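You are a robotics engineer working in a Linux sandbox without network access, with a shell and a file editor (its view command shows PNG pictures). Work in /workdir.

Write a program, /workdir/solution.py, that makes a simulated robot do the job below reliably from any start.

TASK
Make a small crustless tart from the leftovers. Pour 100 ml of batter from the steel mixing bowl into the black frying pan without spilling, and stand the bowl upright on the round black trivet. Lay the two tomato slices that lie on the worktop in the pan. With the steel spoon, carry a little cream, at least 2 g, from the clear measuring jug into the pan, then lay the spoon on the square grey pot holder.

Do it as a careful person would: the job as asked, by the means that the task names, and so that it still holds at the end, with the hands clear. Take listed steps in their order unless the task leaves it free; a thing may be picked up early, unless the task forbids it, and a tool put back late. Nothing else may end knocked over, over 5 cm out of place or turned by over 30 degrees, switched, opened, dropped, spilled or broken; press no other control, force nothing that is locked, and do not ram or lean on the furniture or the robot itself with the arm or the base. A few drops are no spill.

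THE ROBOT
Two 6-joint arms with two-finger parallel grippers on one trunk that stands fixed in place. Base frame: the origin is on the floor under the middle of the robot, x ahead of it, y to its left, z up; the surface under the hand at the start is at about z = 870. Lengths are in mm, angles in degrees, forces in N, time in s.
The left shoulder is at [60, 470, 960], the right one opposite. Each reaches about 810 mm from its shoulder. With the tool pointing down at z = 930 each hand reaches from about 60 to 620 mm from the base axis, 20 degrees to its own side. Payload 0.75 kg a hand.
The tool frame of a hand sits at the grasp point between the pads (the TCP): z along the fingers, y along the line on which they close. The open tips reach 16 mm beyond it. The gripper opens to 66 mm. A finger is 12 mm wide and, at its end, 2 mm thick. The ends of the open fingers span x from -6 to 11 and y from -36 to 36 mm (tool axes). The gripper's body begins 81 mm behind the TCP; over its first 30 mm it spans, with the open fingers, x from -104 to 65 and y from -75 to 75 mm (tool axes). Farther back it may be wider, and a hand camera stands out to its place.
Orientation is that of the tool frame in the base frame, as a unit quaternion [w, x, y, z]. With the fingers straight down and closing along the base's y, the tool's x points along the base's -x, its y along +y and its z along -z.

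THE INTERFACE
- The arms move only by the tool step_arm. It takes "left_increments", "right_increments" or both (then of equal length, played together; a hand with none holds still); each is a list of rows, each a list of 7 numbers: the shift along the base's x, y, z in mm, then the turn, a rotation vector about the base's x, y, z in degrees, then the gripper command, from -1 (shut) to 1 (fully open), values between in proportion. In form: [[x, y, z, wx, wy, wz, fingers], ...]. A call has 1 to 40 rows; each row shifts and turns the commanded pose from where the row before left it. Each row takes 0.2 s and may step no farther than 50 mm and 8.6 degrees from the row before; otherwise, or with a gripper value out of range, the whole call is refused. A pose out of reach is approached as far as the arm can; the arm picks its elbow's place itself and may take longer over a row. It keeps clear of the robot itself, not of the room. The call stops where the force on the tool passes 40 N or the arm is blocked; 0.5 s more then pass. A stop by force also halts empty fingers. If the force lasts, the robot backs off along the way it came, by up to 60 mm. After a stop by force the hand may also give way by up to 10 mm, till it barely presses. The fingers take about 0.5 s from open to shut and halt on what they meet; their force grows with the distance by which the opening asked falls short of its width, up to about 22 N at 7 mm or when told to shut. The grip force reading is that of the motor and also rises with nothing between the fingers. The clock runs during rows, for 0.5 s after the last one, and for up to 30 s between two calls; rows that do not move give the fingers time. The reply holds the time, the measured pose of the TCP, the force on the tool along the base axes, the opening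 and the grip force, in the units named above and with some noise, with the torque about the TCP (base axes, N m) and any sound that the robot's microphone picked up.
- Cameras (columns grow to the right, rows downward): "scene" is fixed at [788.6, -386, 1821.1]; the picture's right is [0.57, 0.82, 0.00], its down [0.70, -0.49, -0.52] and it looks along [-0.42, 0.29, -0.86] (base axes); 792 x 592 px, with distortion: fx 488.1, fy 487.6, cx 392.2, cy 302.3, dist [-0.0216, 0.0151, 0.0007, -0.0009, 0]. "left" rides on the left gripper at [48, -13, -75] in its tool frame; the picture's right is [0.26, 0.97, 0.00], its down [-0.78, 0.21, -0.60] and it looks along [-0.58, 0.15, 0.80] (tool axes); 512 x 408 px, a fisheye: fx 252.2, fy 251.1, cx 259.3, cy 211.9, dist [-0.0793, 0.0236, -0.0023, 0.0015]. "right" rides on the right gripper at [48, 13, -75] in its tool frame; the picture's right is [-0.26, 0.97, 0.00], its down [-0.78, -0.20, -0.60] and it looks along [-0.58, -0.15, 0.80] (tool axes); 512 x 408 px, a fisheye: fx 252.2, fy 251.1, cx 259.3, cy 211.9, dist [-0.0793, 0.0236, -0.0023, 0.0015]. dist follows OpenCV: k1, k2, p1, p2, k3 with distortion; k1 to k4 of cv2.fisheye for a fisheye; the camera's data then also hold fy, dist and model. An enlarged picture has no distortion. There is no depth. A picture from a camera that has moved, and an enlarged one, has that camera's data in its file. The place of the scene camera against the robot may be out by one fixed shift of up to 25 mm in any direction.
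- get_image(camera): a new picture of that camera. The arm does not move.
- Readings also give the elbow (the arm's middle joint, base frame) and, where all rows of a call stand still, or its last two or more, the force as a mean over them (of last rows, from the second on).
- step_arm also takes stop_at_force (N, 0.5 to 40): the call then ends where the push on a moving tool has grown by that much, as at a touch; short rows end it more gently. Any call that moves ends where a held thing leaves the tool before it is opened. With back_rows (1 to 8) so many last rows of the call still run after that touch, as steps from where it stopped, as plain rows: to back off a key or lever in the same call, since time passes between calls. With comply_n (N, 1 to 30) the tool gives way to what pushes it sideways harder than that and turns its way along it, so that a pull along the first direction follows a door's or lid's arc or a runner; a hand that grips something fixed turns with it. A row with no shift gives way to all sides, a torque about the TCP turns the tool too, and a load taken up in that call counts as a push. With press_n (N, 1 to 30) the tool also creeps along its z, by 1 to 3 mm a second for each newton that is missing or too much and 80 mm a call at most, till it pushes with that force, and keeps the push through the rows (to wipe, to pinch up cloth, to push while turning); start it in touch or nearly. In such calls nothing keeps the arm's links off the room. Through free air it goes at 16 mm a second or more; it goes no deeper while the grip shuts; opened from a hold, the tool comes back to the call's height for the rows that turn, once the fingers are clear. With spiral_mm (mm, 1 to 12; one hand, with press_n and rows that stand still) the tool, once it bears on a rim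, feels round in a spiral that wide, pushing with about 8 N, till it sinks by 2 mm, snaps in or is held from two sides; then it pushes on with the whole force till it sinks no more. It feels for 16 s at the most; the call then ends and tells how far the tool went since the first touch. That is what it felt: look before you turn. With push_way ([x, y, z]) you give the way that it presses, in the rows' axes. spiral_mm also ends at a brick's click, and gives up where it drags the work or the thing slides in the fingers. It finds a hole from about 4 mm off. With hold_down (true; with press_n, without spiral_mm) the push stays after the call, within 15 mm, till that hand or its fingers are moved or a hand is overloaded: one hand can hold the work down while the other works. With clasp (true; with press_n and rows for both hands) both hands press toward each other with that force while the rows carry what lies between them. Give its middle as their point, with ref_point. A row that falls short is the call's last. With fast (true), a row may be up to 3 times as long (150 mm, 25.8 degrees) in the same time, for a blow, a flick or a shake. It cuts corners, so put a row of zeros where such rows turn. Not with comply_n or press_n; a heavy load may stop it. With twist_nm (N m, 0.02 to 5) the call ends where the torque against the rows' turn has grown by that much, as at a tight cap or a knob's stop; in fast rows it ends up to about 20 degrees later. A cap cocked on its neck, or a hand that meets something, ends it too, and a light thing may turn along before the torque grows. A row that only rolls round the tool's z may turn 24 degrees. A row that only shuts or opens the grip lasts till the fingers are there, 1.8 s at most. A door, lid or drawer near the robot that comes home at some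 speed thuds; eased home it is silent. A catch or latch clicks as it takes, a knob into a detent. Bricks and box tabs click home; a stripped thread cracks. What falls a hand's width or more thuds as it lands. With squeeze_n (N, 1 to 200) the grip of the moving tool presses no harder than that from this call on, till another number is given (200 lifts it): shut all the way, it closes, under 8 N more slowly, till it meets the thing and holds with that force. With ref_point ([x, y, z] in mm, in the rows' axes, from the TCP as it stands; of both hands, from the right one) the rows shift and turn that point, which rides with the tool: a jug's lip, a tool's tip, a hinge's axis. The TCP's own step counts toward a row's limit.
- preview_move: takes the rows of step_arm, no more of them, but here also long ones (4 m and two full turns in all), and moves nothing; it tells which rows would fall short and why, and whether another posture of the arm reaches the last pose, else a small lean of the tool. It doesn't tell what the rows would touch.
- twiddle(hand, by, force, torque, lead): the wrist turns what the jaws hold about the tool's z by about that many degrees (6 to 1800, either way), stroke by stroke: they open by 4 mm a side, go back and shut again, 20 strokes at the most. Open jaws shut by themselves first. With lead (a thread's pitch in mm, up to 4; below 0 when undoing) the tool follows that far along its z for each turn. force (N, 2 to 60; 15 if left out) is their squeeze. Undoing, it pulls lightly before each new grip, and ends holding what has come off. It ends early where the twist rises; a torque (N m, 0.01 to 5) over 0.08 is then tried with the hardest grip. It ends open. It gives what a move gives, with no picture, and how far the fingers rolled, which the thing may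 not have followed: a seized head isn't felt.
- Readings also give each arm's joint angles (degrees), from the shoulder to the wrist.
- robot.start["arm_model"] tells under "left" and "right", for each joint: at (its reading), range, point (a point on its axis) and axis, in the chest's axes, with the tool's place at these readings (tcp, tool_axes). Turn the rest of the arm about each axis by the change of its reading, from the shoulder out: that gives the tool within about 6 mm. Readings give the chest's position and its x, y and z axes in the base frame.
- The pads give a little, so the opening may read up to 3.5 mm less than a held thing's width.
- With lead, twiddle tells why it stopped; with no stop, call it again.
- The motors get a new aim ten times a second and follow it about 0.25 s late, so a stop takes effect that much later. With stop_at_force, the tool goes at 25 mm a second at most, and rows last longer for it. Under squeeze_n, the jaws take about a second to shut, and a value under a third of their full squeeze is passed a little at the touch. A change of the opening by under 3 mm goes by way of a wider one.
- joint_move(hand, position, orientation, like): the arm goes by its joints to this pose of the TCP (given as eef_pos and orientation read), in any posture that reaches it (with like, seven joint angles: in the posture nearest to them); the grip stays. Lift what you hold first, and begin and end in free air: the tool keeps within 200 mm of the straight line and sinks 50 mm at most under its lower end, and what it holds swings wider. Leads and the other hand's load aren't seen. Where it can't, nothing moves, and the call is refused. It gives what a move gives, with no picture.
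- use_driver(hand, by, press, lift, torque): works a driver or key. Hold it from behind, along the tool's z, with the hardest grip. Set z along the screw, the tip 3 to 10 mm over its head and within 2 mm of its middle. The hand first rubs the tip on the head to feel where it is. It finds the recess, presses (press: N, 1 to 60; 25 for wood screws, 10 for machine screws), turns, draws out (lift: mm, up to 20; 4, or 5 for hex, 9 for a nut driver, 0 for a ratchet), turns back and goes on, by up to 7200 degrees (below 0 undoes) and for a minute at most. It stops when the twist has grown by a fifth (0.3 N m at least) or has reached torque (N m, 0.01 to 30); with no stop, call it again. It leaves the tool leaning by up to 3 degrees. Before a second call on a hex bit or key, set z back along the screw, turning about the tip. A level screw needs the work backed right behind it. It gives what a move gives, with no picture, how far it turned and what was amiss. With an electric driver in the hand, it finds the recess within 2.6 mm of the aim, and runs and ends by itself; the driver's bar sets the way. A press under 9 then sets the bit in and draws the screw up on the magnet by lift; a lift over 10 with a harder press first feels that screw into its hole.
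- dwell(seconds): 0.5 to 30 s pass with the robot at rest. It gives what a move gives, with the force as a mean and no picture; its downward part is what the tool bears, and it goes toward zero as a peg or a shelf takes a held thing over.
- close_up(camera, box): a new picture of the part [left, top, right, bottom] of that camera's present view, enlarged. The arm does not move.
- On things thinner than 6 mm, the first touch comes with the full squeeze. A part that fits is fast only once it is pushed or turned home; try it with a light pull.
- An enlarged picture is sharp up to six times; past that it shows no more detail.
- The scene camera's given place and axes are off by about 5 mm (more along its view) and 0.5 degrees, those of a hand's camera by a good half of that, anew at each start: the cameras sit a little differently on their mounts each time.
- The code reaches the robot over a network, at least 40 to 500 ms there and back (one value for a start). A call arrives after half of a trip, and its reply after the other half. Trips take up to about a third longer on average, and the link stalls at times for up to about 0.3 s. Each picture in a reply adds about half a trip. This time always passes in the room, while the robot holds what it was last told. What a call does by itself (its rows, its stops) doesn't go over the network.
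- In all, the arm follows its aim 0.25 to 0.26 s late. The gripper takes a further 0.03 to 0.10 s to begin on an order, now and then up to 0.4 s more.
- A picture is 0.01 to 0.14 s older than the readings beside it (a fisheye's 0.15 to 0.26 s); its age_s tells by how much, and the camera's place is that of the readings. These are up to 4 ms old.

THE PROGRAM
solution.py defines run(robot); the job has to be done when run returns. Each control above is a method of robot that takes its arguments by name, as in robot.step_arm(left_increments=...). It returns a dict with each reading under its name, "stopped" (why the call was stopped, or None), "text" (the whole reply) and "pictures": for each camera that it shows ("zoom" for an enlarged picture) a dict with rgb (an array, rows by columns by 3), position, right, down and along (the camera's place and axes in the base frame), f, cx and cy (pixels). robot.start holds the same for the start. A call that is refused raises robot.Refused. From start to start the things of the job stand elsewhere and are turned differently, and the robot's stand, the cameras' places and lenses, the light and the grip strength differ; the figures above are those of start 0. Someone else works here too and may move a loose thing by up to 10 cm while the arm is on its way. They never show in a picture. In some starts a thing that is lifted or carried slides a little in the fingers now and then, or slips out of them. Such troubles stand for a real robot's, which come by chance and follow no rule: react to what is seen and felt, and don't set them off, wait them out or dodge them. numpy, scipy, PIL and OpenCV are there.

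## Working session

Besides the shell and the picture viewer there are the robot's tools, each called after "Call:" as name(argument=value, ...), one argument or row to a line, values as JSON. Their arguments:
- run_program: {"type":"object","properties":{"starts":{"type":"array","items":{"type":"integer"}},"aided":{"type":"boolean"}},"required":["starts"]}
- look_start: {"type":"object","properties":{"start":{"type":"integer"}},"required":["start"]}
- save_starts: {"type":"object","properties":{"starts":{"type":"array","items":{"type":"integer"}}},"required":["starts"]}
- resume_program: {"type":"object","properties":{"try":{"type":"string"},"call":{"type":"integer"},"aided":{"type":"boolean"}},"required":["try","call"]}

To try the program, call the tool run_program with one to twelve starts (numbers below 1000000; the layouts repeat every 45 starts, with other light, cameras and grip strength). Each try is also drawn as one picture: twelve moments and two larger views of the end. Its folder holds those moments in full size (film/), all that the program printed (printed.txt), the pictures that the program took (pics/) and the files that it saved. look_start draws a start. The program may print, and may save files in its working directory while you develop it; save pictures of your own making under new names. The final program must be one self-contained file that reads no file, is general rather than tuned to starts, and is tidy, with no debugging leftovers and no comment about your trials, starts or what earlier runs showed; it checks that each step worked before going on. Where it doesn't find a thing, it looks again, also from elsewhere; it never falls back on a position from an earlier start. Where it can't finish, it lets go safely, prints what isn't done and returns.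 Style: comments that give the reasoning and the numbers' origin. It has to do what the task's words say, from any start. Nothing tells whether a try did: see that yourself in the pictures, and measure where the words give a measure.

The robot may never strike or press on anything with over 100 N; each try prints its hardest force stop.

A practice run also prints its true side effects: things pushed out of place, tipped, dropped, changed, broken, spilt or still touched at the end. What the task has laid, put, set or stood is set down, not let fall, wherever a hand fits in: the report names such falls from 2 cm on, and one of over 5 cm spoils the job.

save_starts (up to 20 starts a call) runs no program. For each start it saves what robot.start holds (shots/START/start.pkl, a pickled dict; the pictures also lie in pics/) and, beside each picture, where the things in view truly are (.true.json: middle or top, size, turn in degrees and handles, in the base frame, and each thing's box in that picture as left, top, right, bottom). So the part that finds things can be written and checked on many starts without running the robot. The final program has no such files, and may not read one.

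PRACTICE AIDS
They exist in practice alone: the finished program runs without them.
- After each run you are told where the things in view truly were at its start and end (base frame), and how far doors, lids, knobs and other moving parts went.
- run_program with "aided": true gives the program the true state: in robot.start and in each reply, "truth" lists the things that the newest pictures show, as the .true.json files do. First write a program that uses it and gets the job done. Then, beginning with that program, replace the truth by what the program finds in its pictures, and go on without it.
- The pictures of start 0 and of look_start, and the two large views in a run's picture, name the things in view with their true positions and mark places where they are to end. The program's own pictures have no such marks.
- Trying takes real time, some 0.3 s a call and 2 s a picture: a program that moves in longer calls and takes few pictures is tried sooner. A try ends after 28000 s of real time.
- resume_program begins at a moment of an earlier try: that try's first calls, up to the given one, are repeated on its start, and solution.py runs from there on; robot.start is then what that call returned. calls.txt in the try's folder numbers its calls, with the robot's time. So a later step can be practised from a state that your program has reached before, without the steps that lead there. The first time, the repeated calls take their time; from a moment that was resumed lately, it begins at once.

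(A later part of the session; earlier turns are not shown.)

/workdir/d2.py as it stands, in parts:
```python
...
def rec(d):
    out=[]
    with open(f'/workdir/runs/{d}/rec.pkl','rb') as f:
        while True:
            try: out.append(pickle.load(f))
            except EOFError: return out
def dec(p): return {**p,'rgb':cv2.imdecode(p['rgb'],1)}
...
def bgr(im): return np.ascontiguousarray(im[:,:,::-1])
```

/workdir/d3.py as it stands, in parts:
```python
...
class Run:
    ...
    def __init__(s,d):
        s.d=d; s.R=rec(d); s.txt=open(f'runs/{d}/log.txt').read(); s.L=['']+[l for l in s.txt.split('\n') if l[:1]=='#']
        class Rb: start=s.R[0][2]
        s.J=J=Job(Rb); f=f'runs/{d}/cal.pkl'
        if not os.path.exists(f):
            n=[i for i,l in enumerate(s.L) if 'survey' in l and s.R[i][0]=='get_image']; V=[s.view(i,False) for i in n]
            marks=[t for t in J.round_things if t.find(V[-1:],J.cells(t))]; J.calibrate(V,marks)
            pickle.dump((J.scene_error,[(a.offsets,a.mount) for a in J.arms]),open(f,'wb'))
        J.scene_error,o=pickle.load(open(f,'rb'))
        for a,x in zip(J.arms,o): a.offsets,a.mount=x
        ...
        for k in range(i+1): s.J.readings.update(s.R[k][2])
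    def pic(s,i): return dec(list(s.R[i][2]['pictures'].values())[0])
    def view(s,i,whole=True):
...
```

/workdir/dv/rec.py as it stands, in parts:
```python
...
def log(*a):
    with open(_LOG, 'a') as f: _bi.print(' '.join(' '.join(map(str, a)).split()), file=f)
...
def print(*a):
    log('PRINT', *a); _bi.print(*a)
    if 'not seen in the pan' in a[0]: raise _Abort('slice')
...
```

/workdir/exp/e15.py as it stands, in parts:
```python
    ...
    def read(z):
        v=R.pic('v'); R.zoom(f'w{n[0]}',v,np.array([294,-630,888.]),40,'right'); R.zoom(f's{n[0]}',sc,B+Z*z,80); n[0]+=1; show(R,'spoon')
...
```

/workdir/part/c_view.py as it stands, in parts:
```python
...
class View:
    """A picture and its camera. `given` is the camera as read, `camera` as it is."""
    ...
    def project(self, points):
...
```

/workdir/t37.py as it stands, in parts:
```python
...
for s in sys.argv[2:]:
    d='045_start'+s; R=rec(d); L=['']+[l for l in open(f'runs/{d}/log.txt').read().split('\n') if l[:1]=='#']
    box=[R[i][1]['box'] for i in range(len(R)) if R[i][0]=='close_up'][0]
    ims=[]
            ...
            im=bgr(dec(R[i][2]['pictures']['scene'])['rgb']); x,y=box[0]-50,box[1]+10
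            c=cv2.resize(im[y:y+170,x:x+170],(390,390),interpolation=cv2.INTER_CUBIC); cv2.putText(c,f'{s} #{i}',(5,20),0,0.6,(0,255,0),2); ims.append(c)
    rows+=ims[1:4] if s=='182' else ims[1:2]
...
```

View /workdir/v/m37.png

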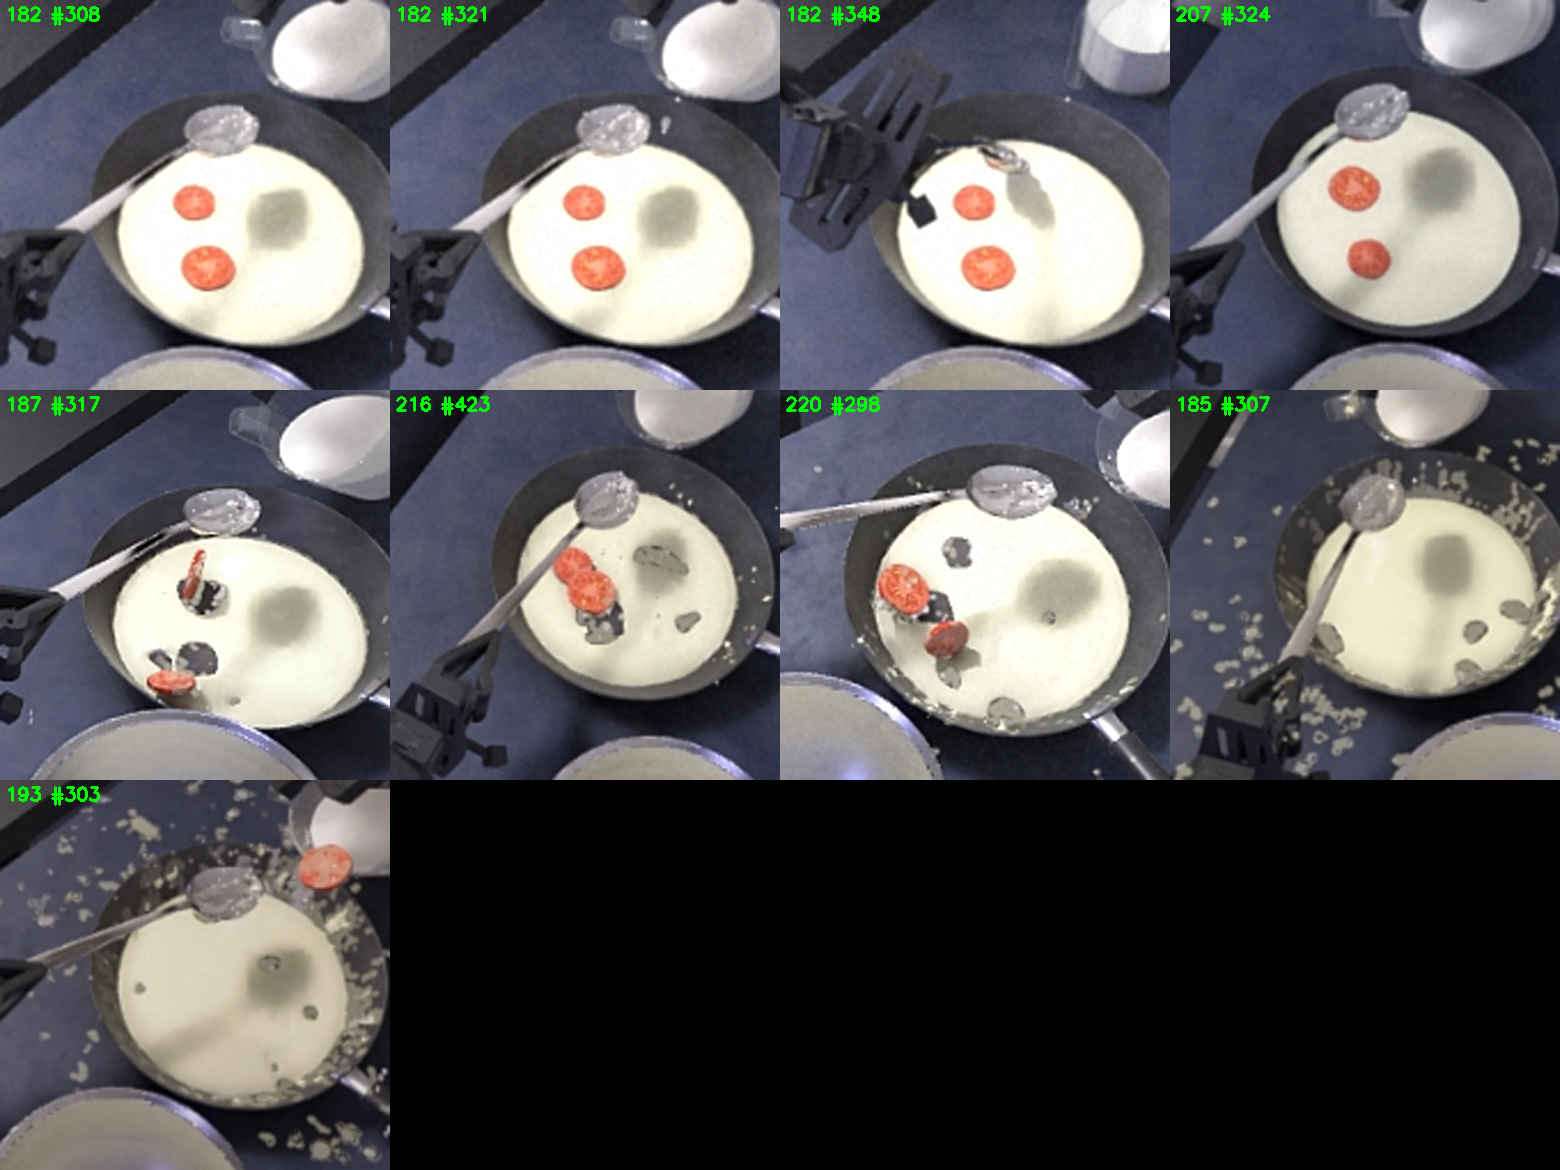

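```bash
cd /workdir; cat > t38.py <<'E'
from d3 import *
rows=[];zs=[]
for s in '182 185 187 193 207 216 220 224'.split():
    d='045_start'+s; R=rec(d); L=['']+[l for l in open(f'runs/{d}/log.txt').read().split('\n') if l[:1]=='#']
    t=[i for i,l in enumerate(L) if 'pass_spoon/take' in l][1]; n=0; m=0
    for i,l in enumerate(L):
        if i>=len(R) or i<t: continue
        if R[i][0]=='get_image' and R[i][1]['camera']=='right':
            n+=1
            if n>1 and s in ('182','185','187','193'): continue
            im=bgr(dec(R[i][2]['pictures']['right'])['rgb'])
            c=cv2.resize(im[70:270,195:295],(200,400),interpolation=cv2.INTER_CUBIC); c=(255*(c/255.)**0.6).astype('uint8'); cv2.putText(c,f'{s} #{i} w{R[i-1][2].get("right_gripper_width") or R[i-2][2].get("right_gripper_width")}',(2,20),0,0.55,(0,255,0),2); rows.append(c)
        if R[i][0]=='close_up':
            m+=1
            if m%2==0:
                im=bgr(dec(list(R[i][2]['pictures'].values())[0])['rgb']); h,w=im.shape[:2]; c=im[h//2-133:h//2+133,w//2-133:w//2+133].copy(); cv2.putText(c,f'{s} #{i}',(2,20),0,0.55,(0,255,0),2); zs.append(c)
    ws=[(i,R[i][2]['right_gripper_width'],R[i][2]['right_finger_force']) for i in range(t,len(R)) if 'right_gripper_width' in R[i][2]]
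    print(s,[w for k,w in enumerate(ws) if k==0 or w[1]!=ws[k-1][1]][:9])
def grid(rows,n):
    while len(rows)%n: rows.append(rows[0]*0)
    return np.vstack([np.hstack(rows[i:i+n]) for i in range(0,len(rows),n)])
a,b=grid(rows,8),grid(zs,6)
cv2.imwrite('v/m38.png',np.vstack([a[:,:1596],b]))
E
python t38.py; grep -n "squeeze" part/*.py; head -5 runs/045_start224/calls.txt | cut -c1-300; grep "pass_spoon\|ease\|TRACK" runs/045_start224/log.txt | cut -c1-150
```

```text
182 [(251, 2.2, 33.3), (252, 1.9, 32.7)]
185 [(250, 2.0, 26.7)]
187 [(265, 2.0, 32.9), (266, 1.9, 32.6)]
193 [(250, 1.9, 31.3)]
207 [(268, 2.0, 33.0), (269, 1.9, 33.2), (316, 0.0, 32.1)]
216 [(241, 2.1, 30.7), (242, 1.9, 30.7), (244, 2.1, 30.9), (245, 1.9, 31.2), (249, 2.1, 30.4), (250, 1.9, 31.2), (257, 2.1, 31.4), (259, 1.9, 31.1), (263, 2.1, 30.8)]
220 [(244, 2.0, 30.4), (245, 1.9, 29.9), (295, 1.7, 29.4), (296, 1.5, 30.2), (297, 0.0, 29.2)]
224 [(250, 2.0, 33.1), (251, 1.8, 33.1), (292, 0.0, 26.2), (312, 6.0, 0.0), (313, 40.0, 0.0)]
part/b_arm.py:235:        self.grip(0, squeeze_n=thing.squeeze)
part/d_things.py:57:    heavy, squeeze = False, 200  # 200 N stands for the gripper's full force
part/d_things.py:268:    squeeze, widths = 7, (30, 54)  # it is soft
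1 3.2 s step_arm
2 6.6 s step_arm
3 9.2 s step_arm
4 10.6 s dwell
5 11.1 s get_image
#106 t196.5/550 stand_bowl/release/grip r1 [ 550.5 -321.9 961.1] lag 1,0,3 F -1,0,-2 w17.2
#107 t197.9/552 stand_bowl/release/grip r1 [ 550.8 -322.5 961.2] lag 1,1,3 F 4,2,3 w50.3
#149 t261.9/691 lay_slice/release/grip r1 [536.7 -86.3 893.8] lag 0,4,3 F 12,10,7 w52.9
#150 t263.3/696 lay_slice/release/grip r1 [537.6 -87.1 893.6] lag -1,4,3 F 22,16,10 w58.8
#194 t332.2/885 lay_slice/release/grip r1 [485.5 -29. 893.1] lag 0,3,3 F 16,20,12 w45.2
#195 t333.3/888 lay_slice/release/grip r1 [484.8 -29.4 894.4] lag 1,3,1 F -22,-25,-2 w51.2
#231 t393.8/1033 carry_cream/pass_spoon/ease l12 [ 277.9 112. 1093.1] lag 2,-2,-3 F -6,16,-9 w5.5
#232 t395.0/1035 carry_cream/pass_spoon/settle l1 [ 278. 111.6 1093. ] lag 2,-2,-3 F -6,15,-9 w5.5
#233 t397.2/1039 carry_cream/pass_spoon/grip r1 [ 61.5 -220.3 1123.6] lag -2,1,-3 F -1,3,0 w44.2
#234 t401.1/1047 carry_cream/pass_spoon/swing r15 [ 267.9 -108.3 1237.9] lag 1,2,-6 F -2,-1,7 w43.8
#235 t403.1/1052 carry_cream/pass_spoon/swing r0 [ 265. -115.4 1364.2] lag 12,7,-132 F 0,2,8 w43.8
#236 t406.3/1057 carry_cream/pass_spoon/swing r11 [ 101.1 -17.8 1122.2] lag -2,1,7 F 7,-12,-4 w43.8
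#237 t/1060 carry_cream/pass_spoon/check_spoon/look ['scene']
#238 t/1063 carry_cream/pass_spoon/check_spoon/look ['left']
#239 t/1066 carry_cream/pass_spoon/check_spoon/look ['right']
TRACK 0.31 [ 5.6 -0.2 0.2 0. -1.4 2. ]
#240 t411.0/1072 carry_cream/pass_spoon/settle r6 [ 138.5 9.9 1107.2] lag 1,2,8 F 2,-14,-2 w43.8
#241 t412.1/1074 carry_cream/pass_spoon/settle r1 [ 138.9 13. 1112.8] lag 1,0,10 F 2,-12,-2 w43.8
#242 t413.3/1076 carry_cream/pass_spoon/settle r1 [ 139. 13.2 1113.1] lag 2,-1,12 F 0,-6,-4 w43.8
#243 t414.4/1078 carry_cream/pass_spoon/settle r1 [ 139.8 13.2 1112.6] lag 1,-3,14 F 3,-7,-5 w43.8
#244 t415.6/1080 carry_cream/pass_spoon/settle r1 [ 140. 12.5 1112.6] lag 0,-4,16 F 2,2,-4 w43.8
#245 t416.8/1082 carry_cream/pass_spoon/settle r1 [ 140. 12.6 1114.2] lag 0,-5,17 F 0,6,-2 w43.8
#246 t419.1/1086 carry_cream/pass_spoon/settle r7 [ 177.3 33. 1115.5] lag 1,2,7 F -1,-14,-2 w43.8
#247 t420.5/1089 carry_cream/pass_spoon/settle r2 [ 179. 38.3 1108.8] lag 0,2,4 F -1,-5,3 w43.8
#248 t421.7/1091 carry_cream/pass_spoon/settle r1 [ 179. 38.7 1107.1] lag 0,1,3 F 0,-6,3 w43.8
#249 t424.4/1096 carry_cream/pass_spoon/take/grip r1 [ 179. 39.3 1104.9] lag -1,1,5 F 1,-7,1 w23.0
#250 t425.9/1099 carry_cream/pass_spoon/take/grip r1 [ 179.2 39.3 1104.4] lag -1,1,6 F 2,-10,0 w2.0
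#251 t427.2/1102 carry_cream/pass_spoon/release/grip l1 [ 278.9 111.2 1092. ] lag 1,-1,-2 F -1,0,1 w11.5
#252 t428.6/1104 carry_cream/pass_spoon/release/grip l1 [ 278.9 111.2 1092. ] lag 1,-1,-2 F 0,-1,1 w43.5
#253 t430.7/1110 carry_cream/pass_spoon/shift l6 [ 255.6 94.5 1156.4] lag -1,-2,-3 F -4,21,-13 w43.5
#254 t439.2/1126 carry_cream/ease r37 [ 444.9 -230.1 1094.2] lag 1,0,6 F -14,0,0 w1.8
#307 t532.0/1403 recover/put_back/release/grip l1 [444.8 263. 998.1] lag 1,-1,3 F 2,0,0 w8.8
#308 t533.4/1406 recover/put_back/release/grip l1 [444.8 262.9 997.9] lag 1,-1,4 F 4,-5,3 w43.7
#312 t544.1/1427 recover/release/grip r1 [ 446.9 -209.1 1033.6] lag -1,1,-8 F 1,0,-3 w6.0
#313 t545.4/1429 recover/release/grip r1 [ 446.9 -209.1 1033.8] lag -1,1,-8 F 2,-1,-2 w40.0
```

View /workdir/v/m38.png

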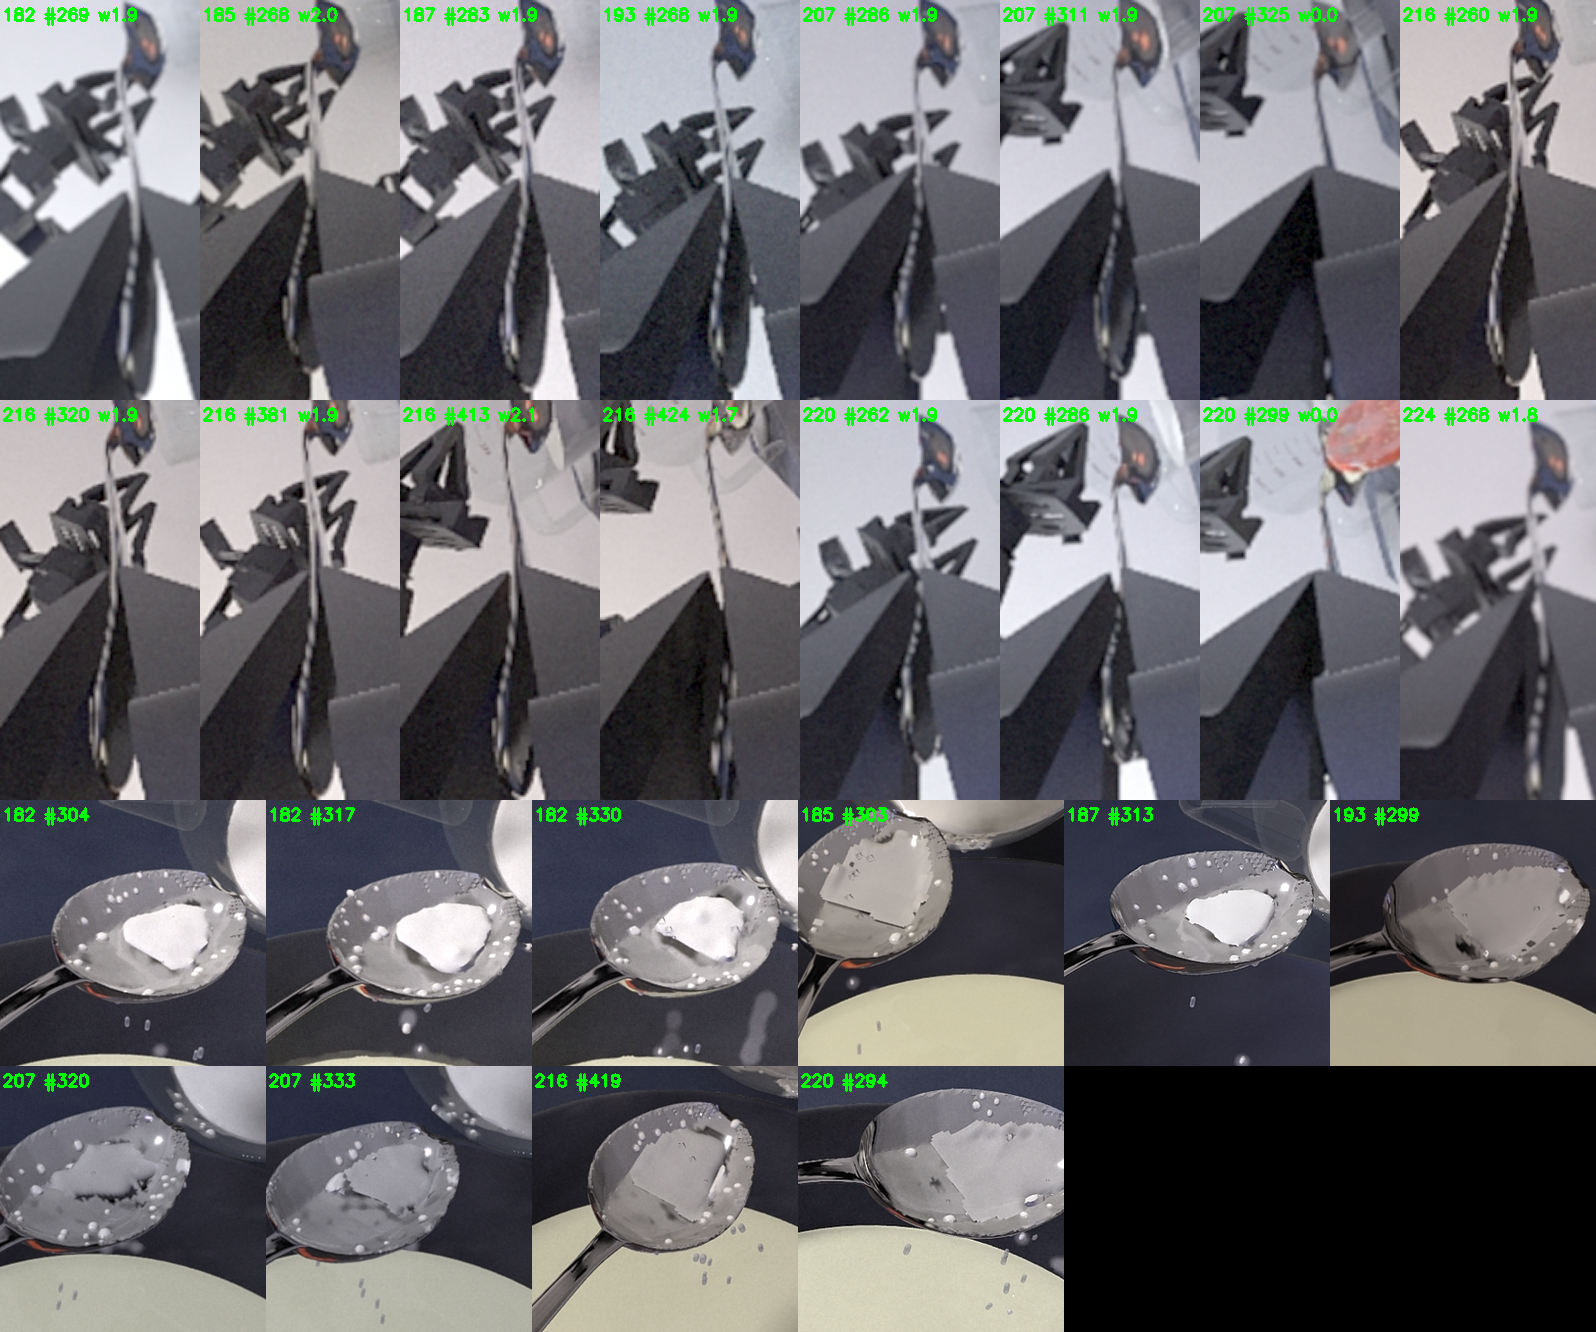

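```bash
cd /workdir; for s in 180 182 185 187 189 193 200 204 207 216 220 224; do echo == $s; grep "GAUGE\|WATCH\|POUR\|PRINT" runs/045_start$s/log.txt | cut -c1-110 | head -14; done
```

```text
== 180
GAUGE 154.8 slip[ 0.9 -0.1 -0.1 -0.2 0. -1.1]
WATCH tilt 40.2 slip[ 0.9 -0.1 -0.1 -0.2 0. -1.1]
WATCH tilt 56.4 slip[ 0.9 -0.1 -0.1 -0.2 0. -1.1]
WATCH tilt 59.0 slip[ 0.9 -0.1 -0.1 -0.2 0. -1.1]
WATCH tilt 59.4 slip[ 0.9 -0.1 -0.1 -0.2 0. -1.1]
POUR aim 59.3 got 59.5
GAUGE 77.5 slip[ 0.6 1.6 -0.8 2.2 -3. -4.7]
WATCH tilt 40.7 slip[ 0.6 1.6 -0.8 2.2 -3. -4.7]
WATCH tilt 56.9 slip[ 0.6 1.6 -0.8 2.2 -3. -4.7]
WATCH tilt 59.7 slip[ 0.6 1.6 -0.8 2.2 -3. -4.7]
POUR aim 59.7 got 59.9
GAUGE 52.0 slip[ 0.9 1.8 -1. 2.6 -3.2 -4.9]
PRINT Poured 103 ml of batter.
PRINT Trouble: the slice is not seen in the pan.
== 182
GAUGE 152.3 slip[ 2.1 0.4 -1.5 0.3 1.4 -1.1]
WATCH tilt 39.1 slip[ 2.3 1.4 -1.6 1.7 -0.8 -3.1]
WATCH tilt 53.1 slip[ 2.1 2.5 -1.5 4.1 -0.1 -3. ]
WATCH tilt 55.8 slip[ 2.1 2.5 -1.5 4.1 -0.1 -3. ]
WATCH tilt 57.5 slip[ 2.7 2.7 -1.8 4.9 -0.8 -2.7]
WATCH tilt 59.8 slip[ 2.7 2.7 -1.8 4.9 -0.8 -2.7]
POUR aim 59.6 got 59.8
GAUGE 43.6 slip[ 1.9 2.4 -2.9 4.1 0.3 -3.3]
PRINT Poured 109 ml of batter.
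== 185
GAUGE 155.2 slip[ 1.8 0.3 -1.7 0.3 0.3 -0.7]
WATCH tilt 38.8 slip[ 1.3 1.5 -1.4 1.7 -1.7 -2.8]
WATCH tilt 54.3 slip[ 0.6 2.2 -1.2 2.8 -0.5 -3.4]
WATCH tilt 56.4 slip[ 0.7 2.5 -1.1 3. -0.5 -3.6]
WATCH tilt 61.3 slip[ 1.3 1.2 -1.4 0.6 -1.6 -3.6]
POUR aim 59.3 got 61.4
GAUGE 44.7 slip[ 1.8 1.6 -2.4 1.8 -1.2 -2.4]
PRINT Poured 111 ml of batter.
== 187
GAUGE 156.0 slip[ 3. -0.2 -2.7 0.4 -0.5 2.5]
WATCH tilt 40.4 slip[ 3. -0.2 -2.5 0.1 -0.1 1.9]
WATCH tilt 56.8 slip[ 3. -0.2 -2.5 0.1 -0.1 1.9]
WATCH tilt 59.4 slip[ 3. -0.2 -2.5 0.1 -0.1 1.9]
POUR aim 59.2 got 59.5
GAUGE 55.8 slip[ 2.9 0.2 -3.1 0.5 0.2 1.1]
PRINT Poured 100 ml of batter.
== 189
GAUGE 152.1 slip[ 1.7 2.1 -3.5 2.6 2.1 -0.9]
PRINT Trouble: the bowl has swung in the fingers.
PRINT Trouble: nothing bears the right hand up at [ 243. -410. 943.].
PRINT Trouble: nothing bears the right hand up at [ 243. -410. 943.].
PRINT Trouble: nothing bears the right hand up at [ 243. -410. 943.].
PRINT Not done: pouring the batter; standing the bowl on the trivet; laying the first slice in the pan; laying
== 193
GAUGE 154.5 slip[ 1. -0.3 -2.1 -0.9 0.4 -2. ]
WATCH tilt 39.5 slip[ 1.5 0.3 -2.1 -0.1 -1.1 -2.4]
WATCH tilt 55.2 slip[ 2. 0.5 -2.3 0.4 -2.5 -2.7]
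WATCH tilt 57.6 slip[ 1.5 0.7 -2.3 0.9 -2.4 -3.5]
WATCH tilt 59.9 slip[ 0.8 0.7 -2. 0.5 -2. -3. ]
POUR aim 59.4 got 60.0
GAUGE 42.5 slip[ 1. 0.3 -2.1 -0.2 -1. -3.1]
PRINT Poured 112 ml of batter.
== 200
GAUGE 152.4 slip[ 0.5 0.6 -3. 0.8 2. 0.1]
WATCH tilt 40.0 slip[ 0.8 1.4 -2.6 1.3 1.2 -1.3]
WATCH tilt 55.8 slip[ 0.8 1.4 -2.6 1.3 1.2 -1.3]
WATCH tilt 57.8 slip[-0.5 1.9 -2.2 1.9 2.9 -2.1]
WATCH tilt 61.5 slip[ 0.7 0.7 -2.7 0. 1.2 -1.5]
POUR aim 59.6 got 61.7
GAUGE 49.3 slip[ 0.7 1.4 -3. 2. 1.4 -0.6]
PRINT Poured 103 ml of batter.
PRINT Trouble: an opening of 19.6 mm is no hold on the tomato slice.
PRINT Trouble: the right arm was stopped in row 1 (right hand): the held thing left the tool; the commanded po
PRINT Trouble: the frying pan can't be found.
PRINT Trouble: the frying pan can't be found.
PRINT Not done: laying the first slice in the pan; laying the second slice in the pan; carrying cream into the
== 204
GAUGE 154.7 slip[ 2.7 1.2 -3.3 1.9 1.7 0.1]
WATCH tilt 37.7 slip[ 2.9 3.3 -2.9 5. 0.7 -1.5]
WATCH tilt 53.7 slip[ 2.9 3.3 -2.9 5. 0.7 -1.5]
WATCH tilt 54.9 slip[ 1.8 3.9 -2.4 6.1 1.9 -1.8]
WATCH tilt 57.4 slip[ 1.8 3.9 -2.4 6.1 1.9 -1.8]
WATCH tilt 59.2 slip[ 2.4 4.2 -2.4 6.4 1.6 -1.5]
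POUR aim 59.3 got 59.2
GAUGE 37.3 slip[ 2.7 3.2 -4.1 4.2 0.5 -1.2]
PRINT Poured 117 ml of batter.
PRINT Trouble: it is out of reach.
PRINT Trouble: it is out of reach.
PRINT Not done: laying the first slice in the pan; laying the second slice in the pan; carrying cream into the
== 207
GAUGE 151.7 slip[ 1.6 1.7 -4.2 2.5 2.5 -0.5]
WATCH tilt 40.8 slip[ 2.2 2. -4.1 2.4 2.2 -1.4]
WATCH tilt 58.0 slip[ 0.2 1.6 -3.4 1.6 5.2 -1.5]
WATCH tilt 59.4 slip[ 2. 1.9 -4. 1.9 2.4 -1.1]
POUR aim 59.7 got 59.3
GAUGE 60.4 slip[ 1.6 2. -4.1 2. 2.2 -0.8]
WATCH tilt 41.3 slip[ 1.9 2.2 -3.9 1.8 2.5 -1.1]
WATCH tilt 57.6 slip[ 1.9 2.2 -3.9 1.8 2.5 -1.1]
WATCH tilt 60.3 slip[ 0.8 2. -3.5 1.8 4.9 -0.8]
POUR aim 60.1 got 60.5
GAUGE 50.4 slip[ 1.5 4.6 -4.8 6.5 2.1 -1.8]
PRINT Poured 101 ml of batter.
PRINT Trouble: the right arm was stopped in row 9 (right hand): the held thing left the tool; the commanded po
== 216
GAUGE 153.3 slip[ 2.2 0.8 -3.5 1.1 1.9 0.1]
WATCH tilt 41.3 slip[ 2.2 0.8 -3.5 1.1 1.9 0.1]
WATCH tilt 56.9 slip[ 2.2 0.8 -3.5 1.1 1.9 0.1]
WATCH tilt 60.2 slip[ 1.1 0.5 -3.2 0.2 3.9 -0.8]
POUR aim 59.5 got 60.6
GAUGE 52.6 slip[ 2.1 1.6 -4.2 2.8 1.9 -0.7]
PRINT Poured 101 ml of batter.
PRINT Trouble: nothing bears the left hand up at [559. 289. 997.].
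PRINT Trouble: nothing bears the left hand up at [559. 290. 997.].
PRINT Trouble: the right arm was stopped in row 2 (right hand): the held thing left the tool; the commanded po
== 220
GAUGE 157.4 slip[ 0.2 0.1 -2.4 0.2 0.2 -1. ]
WATCH tilt 40.0 slip[ 0.2 0.1 -2.4 0.2 0.2 -1. ]
WATCH tilt 53.1 slip[ 0.2 1.9 -2.4 3.2 0.2 -3.1]
WATCH tilt 58.2 slip[ 0.3 0.5 -2.6 0.5 -0.8 -3. ]
WATCH tilt 56.3 slip[-0.6 2.1 -2.1 3.4 0.1 -2.8]
WATCH tilt 61.0 slip[ 0.5 1. -2.5 1.1 -1.1 -2.8]
POUR aim 59.1 got 61.1
GAUGE 37.7 slip[ 0.1 2.2 -3.8 3.5 1.4 -1.3]
PRINT Poured 120 ml of batter.
== 224
GAUGE 153.5 slip[ 1. 0. -1.4 0.1 -0.6 -0.6]
WATCH tilt 41.4 slip[ 1. -0. -1.3 -0.7 -0.6 -2. ]
WATCH tilt 56.3 slip[ 0.1 0.8 -0.9 0.2 0.7 -2.5]
WATCH tilt 59.0 slip[ 0.1 0.8 -0.9 0.2 0.7 -2.5]
WATCH tilt 60.2 slip[ 1. 0.7 -0.9 -0.5 -1.1 -2.1]
POUR aim 59.5 got 60.3
GAUGE 56.7 slip[ 1.6 0.9 -2.2 0. -1.4 -2.1]
PRINT Poured 97 ml of batter.
PRINT Trouble: the right arm was stopped in row 5 (right hand): the held thing left the tool; the commanded po
PRINT Trouble: it is out of reach.
PRINT Trouble: it is out of reach.
PRINT Not done: carrying cream into the pan; laying the spoon on the pot holder; seeing that the tart is whole
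```

```bash
cd /workdir; sed -n '/^class Thing/,/^class Pan/p' part/d_things.py
```

```text
class Thing:
    """A thing's shape and looks; `pose` is where it stands, once that is known.

    `outline` goes round the thing's top, anticlockwise. `looks` rates tones from 0 to 1,
    and must hold on each of the `patches`. `contrast` is how the tones fall across the
    outline. `least` is the score from which a match counts. `widths` are the least and the
    most that the fingers' opening reads while they hold it.
    """

    skirt = 0  # on the camera's side, the visible edge lies this much lower
    turns = (0,)  # the headings to try
    slack = 0.1  # how unsure the size is
    heavy, squeeze = False, 200  # 200 N stands for the gripper's full force
    lift = 120  # carried so high, it clears the pan even if it hangs askew
    pose = None

    def __init__(self):
        self.tangents = unit(np.roll(self.outline, -1, 0) - np.roll(self.outline, 1, 0))
        self.outward = unit(np.cross(self.tangents, Z))
        self.radius, self.height = self.outline[:, 1].max(), self.outline[:, 2].mean()

    def grow(self, growth):
        self.outline, self.radius = self.outline + growth * self.outward, self.radius + growth

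    def posts(self):
        """Upright cylinders that enclose it: the middle of the top, and the radius."""
        return [(self.pose @ (Z * self.height), self.radius)]

    def trace(self, view, pose, reach):
        """View.trace for the outline: points, misses, slopes for shift and growth, share in view."""
        points, outward = pose @ self.outline, self.outward @ pose.R.T
        near = ((view.camera.p - points) * outward).sum(1) > 0
        points = points - np.outer(near * self.skirt, Z)
        shown = sample(view.clear, view.project(points)).mean()
        found, miss, gain = view.trace(points, outward, np.array(self.contrast), reach)
        points = points[found]
        growing = (gain * unit((points - pose.p) * [1, 1, 0])).sum(1)
        return points, miss, gain, growing, shown

    def candidates(self, views, base, allowed):
        """The few best matches of edges and looks in the views, merged as seen from above."""
        pad = int(norm(self.outline[:, :2]).max() + 20) // CELL
        window = tuple(slice(max(i.min() - pad, 0), i.max() + pad) for i in np.nonzero(allowed))
        grid, level, merged, total = GRID[window], base + self.height, 0, 0
        for view in views:
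            tones, clear = view.plan(level, grid)
            field, strength = edge_field(tones, clear.astype(np.float32), 0.03, 0.7)
            looks = self.looks(*np.moveaxis(tones, 2, 0), cv2.blur(strength, (7, 7)))
            sight = view.camera.p - grid - Z * level
            weight = clear * (300 * sight[..., 2] / norm(sight) ** 2) ** 4  # near and steep is best
            merged = merged + weight * np.stack([looks, *np.moveaxis(field, 2, 0)])
            total = total + weight
        rows, columns = total.shape
        looks, cosines, sines, seen = (np.pad(np.float32(image), pad)
                                       for image in (*merged / (total + 1e-12), total > 0))

        def mean_at(image, points, weights=1):
            cells = np.round(points[:, :2] / CELL).astype(int) + pad
            weights = np.broadcast_to(np.float32(weights) / len(cells), len(cells))
            return sum(w * image[i:i + rows, j:j + columns] for (i, j), w in zip(cells, weights))

        best, turned = np.zeros((2, rows, columns))
        for turn in self.turns:
            R = spin(Z * turn).T
            outline, (nx, ny, _) = self.outline @ R, (self.outward @ R).T
            score = mean_at(cosines, outline, nx * nx - ny * ny) + mean_at(sines, outline, 2 * nx * ny)
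            score *= np.min([mean_at(looks, patch @ R) for patch in self.patches], 0)
            score *= 1 - mean_at(looks, (self.outline + 14 * self.outward)[::2] @ R)
            score *= allowed[window] / np.maximum(mean_at(seen, outline[::3]), 0.5) ** 1.5
            turned[score > best] = turn
            best = np.maximum(best, score)
        for _ in range(3):
            cell = np.unravel_index(best.argmax(), best.shape)
            yield Pose(grid[cell] + Z * base, spin(Z * turned[cell])), best[cell]
            best[norm(grid - grid[cell]) < 20 + self.radius / 2] = 0

    def fit(self, views, pose):
        """Lays the outline on the edges: its pose, its growth and the share that lies on one."""
        spread = np.array([3, 3, self.slack, 2 if len(self.turns) > 1 else 1e-6])
        for reach in (6, 4, 4):
            points, miss, gain, growing, shown = zip(*(self.trace(v, pose, reach) for v in views))
            points, miss, gain, growing = map(np.concatenate, (points, miss, gain, growing))
            turning = np.radians(np.cross(points - pose.p, gain)[:, 2])
            slopes = np.column_stack([gain[:, :2], growing, turning])
            x, y, growth, turn = change = robust_solve(slopes, miss, 1.0, spread)
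            pose = pose.stepped(np.array([x, y, 0, 0, 0, turn]))
        on_edge = (np.abs(miss - slopes @ change) < 1.2).sum() / len(self.outline)
        return pose, growth, on_edge / max(sum(shown), 0.3)

    def match(self, views, allowed, base):
        """The best match in the allowed cells: its score, pose and growth."""
        matches = []
        for pose, score in self.candidates(views, base, allowed):
            pose, growth, on_edge = self.fit(views, pose)
            matches.append((score * on_edge, pose, growth))
        return max(matches, key=lambda match: match[0])

    def find(self, views, allowed, base=TABLE):
        """Looks for the thing in the allowed cells and notes its pose if it is there."""
        if not allowed.any():
            return False
        score, pose, growth = self.match(views, allowed, base)
        if score > self.least:
            self.pose = pose
            if self.slack > 1:
                self.grow(growth)
        return score > self.least


# Looks are rated against the blue worktop. Anything colourless is warmer than it by 0.25 or
# more; only what is truly red gets past 0.3 in red; `busy` is the strength of edges.

class Bowl(Thing):
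    name, least, contrast = "mixing bowl", 0.14, (0.5, 0.5, 0)
    outline, patches = circle(110.4, 104.6), [rings(50, 80, 105)]
    heavy, widths = True, (5, 14.5)
    # The holding hand's camera sees both edges of the rim by the fingers, and a bit farther round.
    RIM = np.array([110.4 * way(np.linspace(-42, 28, 80)) + 104.6 * Z,
                    103.4 * way(np.linspace(-25, 28, 80)) + 101.2 * Z])
    FAR_RIM = 110.4 * way(np.linspace(105, 150, 30)) + 104.6 * Z
    # Low down, where the batter lies, the bowl is a cone: this wide at this height, where
    # it holds so many ml, and widening by so much for each mm.
    RADIUS, HEIGHT, VOLUME, FLARE = 55.0, 11.2, 52.0, 1.07

    def looks(self, light, warm, red, busy):
        return ramp(warm, 0.1, 0.25) * ramp(light, 0.1, 0.4) * ramp(red, 0.3, 0.2)

    def pool(self, pose, radius, rays):
        """The edge of the level batter in a bowl that leans a little."""
        rise = -(rays @ pose.R[2]) / pose.R[2, 2]
        edge = radius * (rays + np.outer(rise, Z)) / (1 - self.FLARE * rise)[:, None]
        return pose @ (edge + Z * (self.HEIGHT + (radius - self.RADIUS) / self.FLARE))

    def gauge(self, view):
        """The ml of batter and the bowl's pose, from the camera of the hand that holds it.

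        The pool's radius tells the volume, and the rim tells how far away the pool is.
        """
        tool, pose, rays = view.arm.pose, view.arm.held, circle(1, count=80)

        def edges(state):
            now = slipped(pose, tool, state)
            return np.array([self.pool(now, state[6], rays), *(now @ self.RIM)])

        # The steel mirrors the pool, so search for the pool before following any edge.
        trials = np.mgrid[-30:31:2, -30:31:2, 45:76].reshape(3, -1).T
        pools = pose @ (16 * Z) + (trials * [1, 1, 0])[:, None] + trials[:, 2, None, None] * rays
        pool = pools[view.support(pools[:, ::3], np.cross(Z, rays[::3])).mean(1).argmax()]
        pool = pool.mean(0) + (pool - pool.mean(0)) @ spin(Z * pose.heading).T
        outward = unit(np.array([rays, *self.RIM]) * [1, 1, 0]) @ pose.R.T
        seen, seen_miss, seen_gain = view.trace(pool, outward[0], None, 4)
        # The bowl can swing about the fingers and slide along them, but hardly across.
        spread = np.array([1, 2, 8, 4, 6, 6, 1e3])

        def fit(across, slide, swing):
            state = np.array([0, across, slide, 0, swing, 0, self.RADIUS])
            for reach in (0, 0, 12, 10, 8, 5, 3, 3):
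                lines = edges(state)
                moves = np.stack([edges(state + 0.1 * e) - lines for e in np.eye(7)], -1) / 0.1
                if reach:
                    traces = [view.trace(line, out, None, min(reach, most))
                              for line, out, most in zip(lines, outward, (4, 12, 12))]
                else:  # first lay the pool where it was found
                    traces = [(seen, seen_miss + (seen_gain * (pool - lines[0])[seen]).sum(1), seen_gain)]
                slopes = [np.einsum("ni,nij->nj", gain, move[found])
                          for (found, _, gain), move in zip(traces, moves)]
                misses = [miss for _, miss, _ in traces]
                state += robust_solve(np.vstack(slopes), np.concatenate(misses),
                                      reach / 4 or 10, spread, state * (reach > 0))
            return [(np.abs(miss) < 1.2).sum() for miss in misses], state

        starts = block((0, 3.5, -3.5), (0, 8, -8), (0, 7, -7))
        counts, state = max((fit(*start) for start in starts), key=lambda result: np.prod(result[0]))
        if min(counts) < 27:  # a third of each edge
            return None, pose
        cone = np.pi * (state[6] ** 3 - self.RADIUS ** 3) / (3 * self.FLARE)
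        return self.VOLUME + cone / 1000, slipped(pose, tool, state)

    def follow_rim(self, view, pose):
        """The held bowl's pose from its rim alone; the given one if the rim isn't seen near it."""
        tool, rim = view.arm.pose, np.vstack([*self.RIM, self.FAR_RIM])
        outward, spread = unit(rim * [1, 1, 0]) @ pose.R.T, np.array([0.2, 1, 0.2, 10, 10, 10])

        def fit(twist):
            state = np.r_[STILL[:5], twist]
            for reach in (10, 8, 5, 3, 3):
                line = slipped(pose, tool, state) @ rim
                moves = np.stack([slipped(pose, tool, state + 0.1 * e) @ rim - line for e in np.eye(6)], -1)
                found, miss, gain = view.trace(line, outward, None, reach)
                slopes = np.einsum("ni,nij->nj", gain, moves[found] / 0.1)
                state += robust_solve(slopes, miss, reach / 4, spread, state)
            return (np.abs(miss) < 1.2).sum() / len(rim), state

        share, state = max(map(fit, (0, 4, -4)), key=lambda result: result[0])
        return slipped(pose, tool, state) if share > 0.45 else pose


class Pan(Thing):
```

```bash
cd /workdir; cat > t39.py <<'E'
from d3 import *
A=[];B=[]
for s,i in [(207,310),(207,324),(220,285),(220,298),(216,412),(216,423),(182,295),(224,264)]:
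    d=f'045_start{s}'; R=rec(d); p=dec(R[i][2]['pictures']['scene']); v=View(p,None)
    tcp=[R[k][2]['right_eef_pos'] for k in range(i) if 'right_eef_pos' in R[k][2]][-1]
    u=np.round(v.project(np.array([tcp],float))).astype(int).reshape(2); im=bgr(p['rgb'])
    c=cv2.resize(im[u[1]-40:u[1]+30,u[0]-30:u[0]+40],(400,400),interpolation=cv2.INTER_CUBIC); c=(255*(c/255.)**0.6).astype('uint8'); cv2.putText(c,f'{s} #{i}',(2,20),0,0.55,(0,255,0),2); A.append(c)
    j=[k for k in range(i,len(R)) if R[k][0]=='get_image' and R[k][1]['camera']=='right'][0]
    im=bgr(dec(R[j][2]['pictures']['right'])['rgb']); c=cv2.resize(im[120:320,150:350],(400,400),interpolation=cv2.INTER_CUBIC); c=(255*(c/255.)**0.45).astype('uint8'); B.append(c)
cv2.imwrite('v/m39.png',np.vstack([np.hstack(A[:4]),np.hstack(B[:4]),np.hstack(A[4:]),np.hstack(B[4:])]))
E
python t39.py; sed -n '/^def spoon_outline/,/^class/p' part/d_things.py
```

```text
def spoon_outline():
    """As it lies: x runs from the handle's end to the tip, and the handle is arched."""
    x = np.r_[-131, -128, -122:50:15, 54, 58, 66:126:10, 126, 131, 134]
    half = np.interp(x, [-131, -128, -122, -80, 35, 54], [2, 6, 8.5, 8.5, 4, 5])
    half = np.where(x > 54, 29 * np.sqrt(np.maximum(1 - ((x - 94) / 40.5) ** 2, 0)), half)
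    side = np.column_stack([x, -half, np.interp(x, [-131, 20, 54, 134], [2, 21, 14, 15])])
    return np.vstack([side, side[::-1] * [1, -1, 1]])


def slipped(pose, tool, slip):
    """A pose after a slip, in tool axes, about where the fingers bear on the bowl's rim."""
    return pose.turned(tool.R @ slip[3:6], tool.back(30).p) + tool.R @ slip[:3]


class Thing:
```

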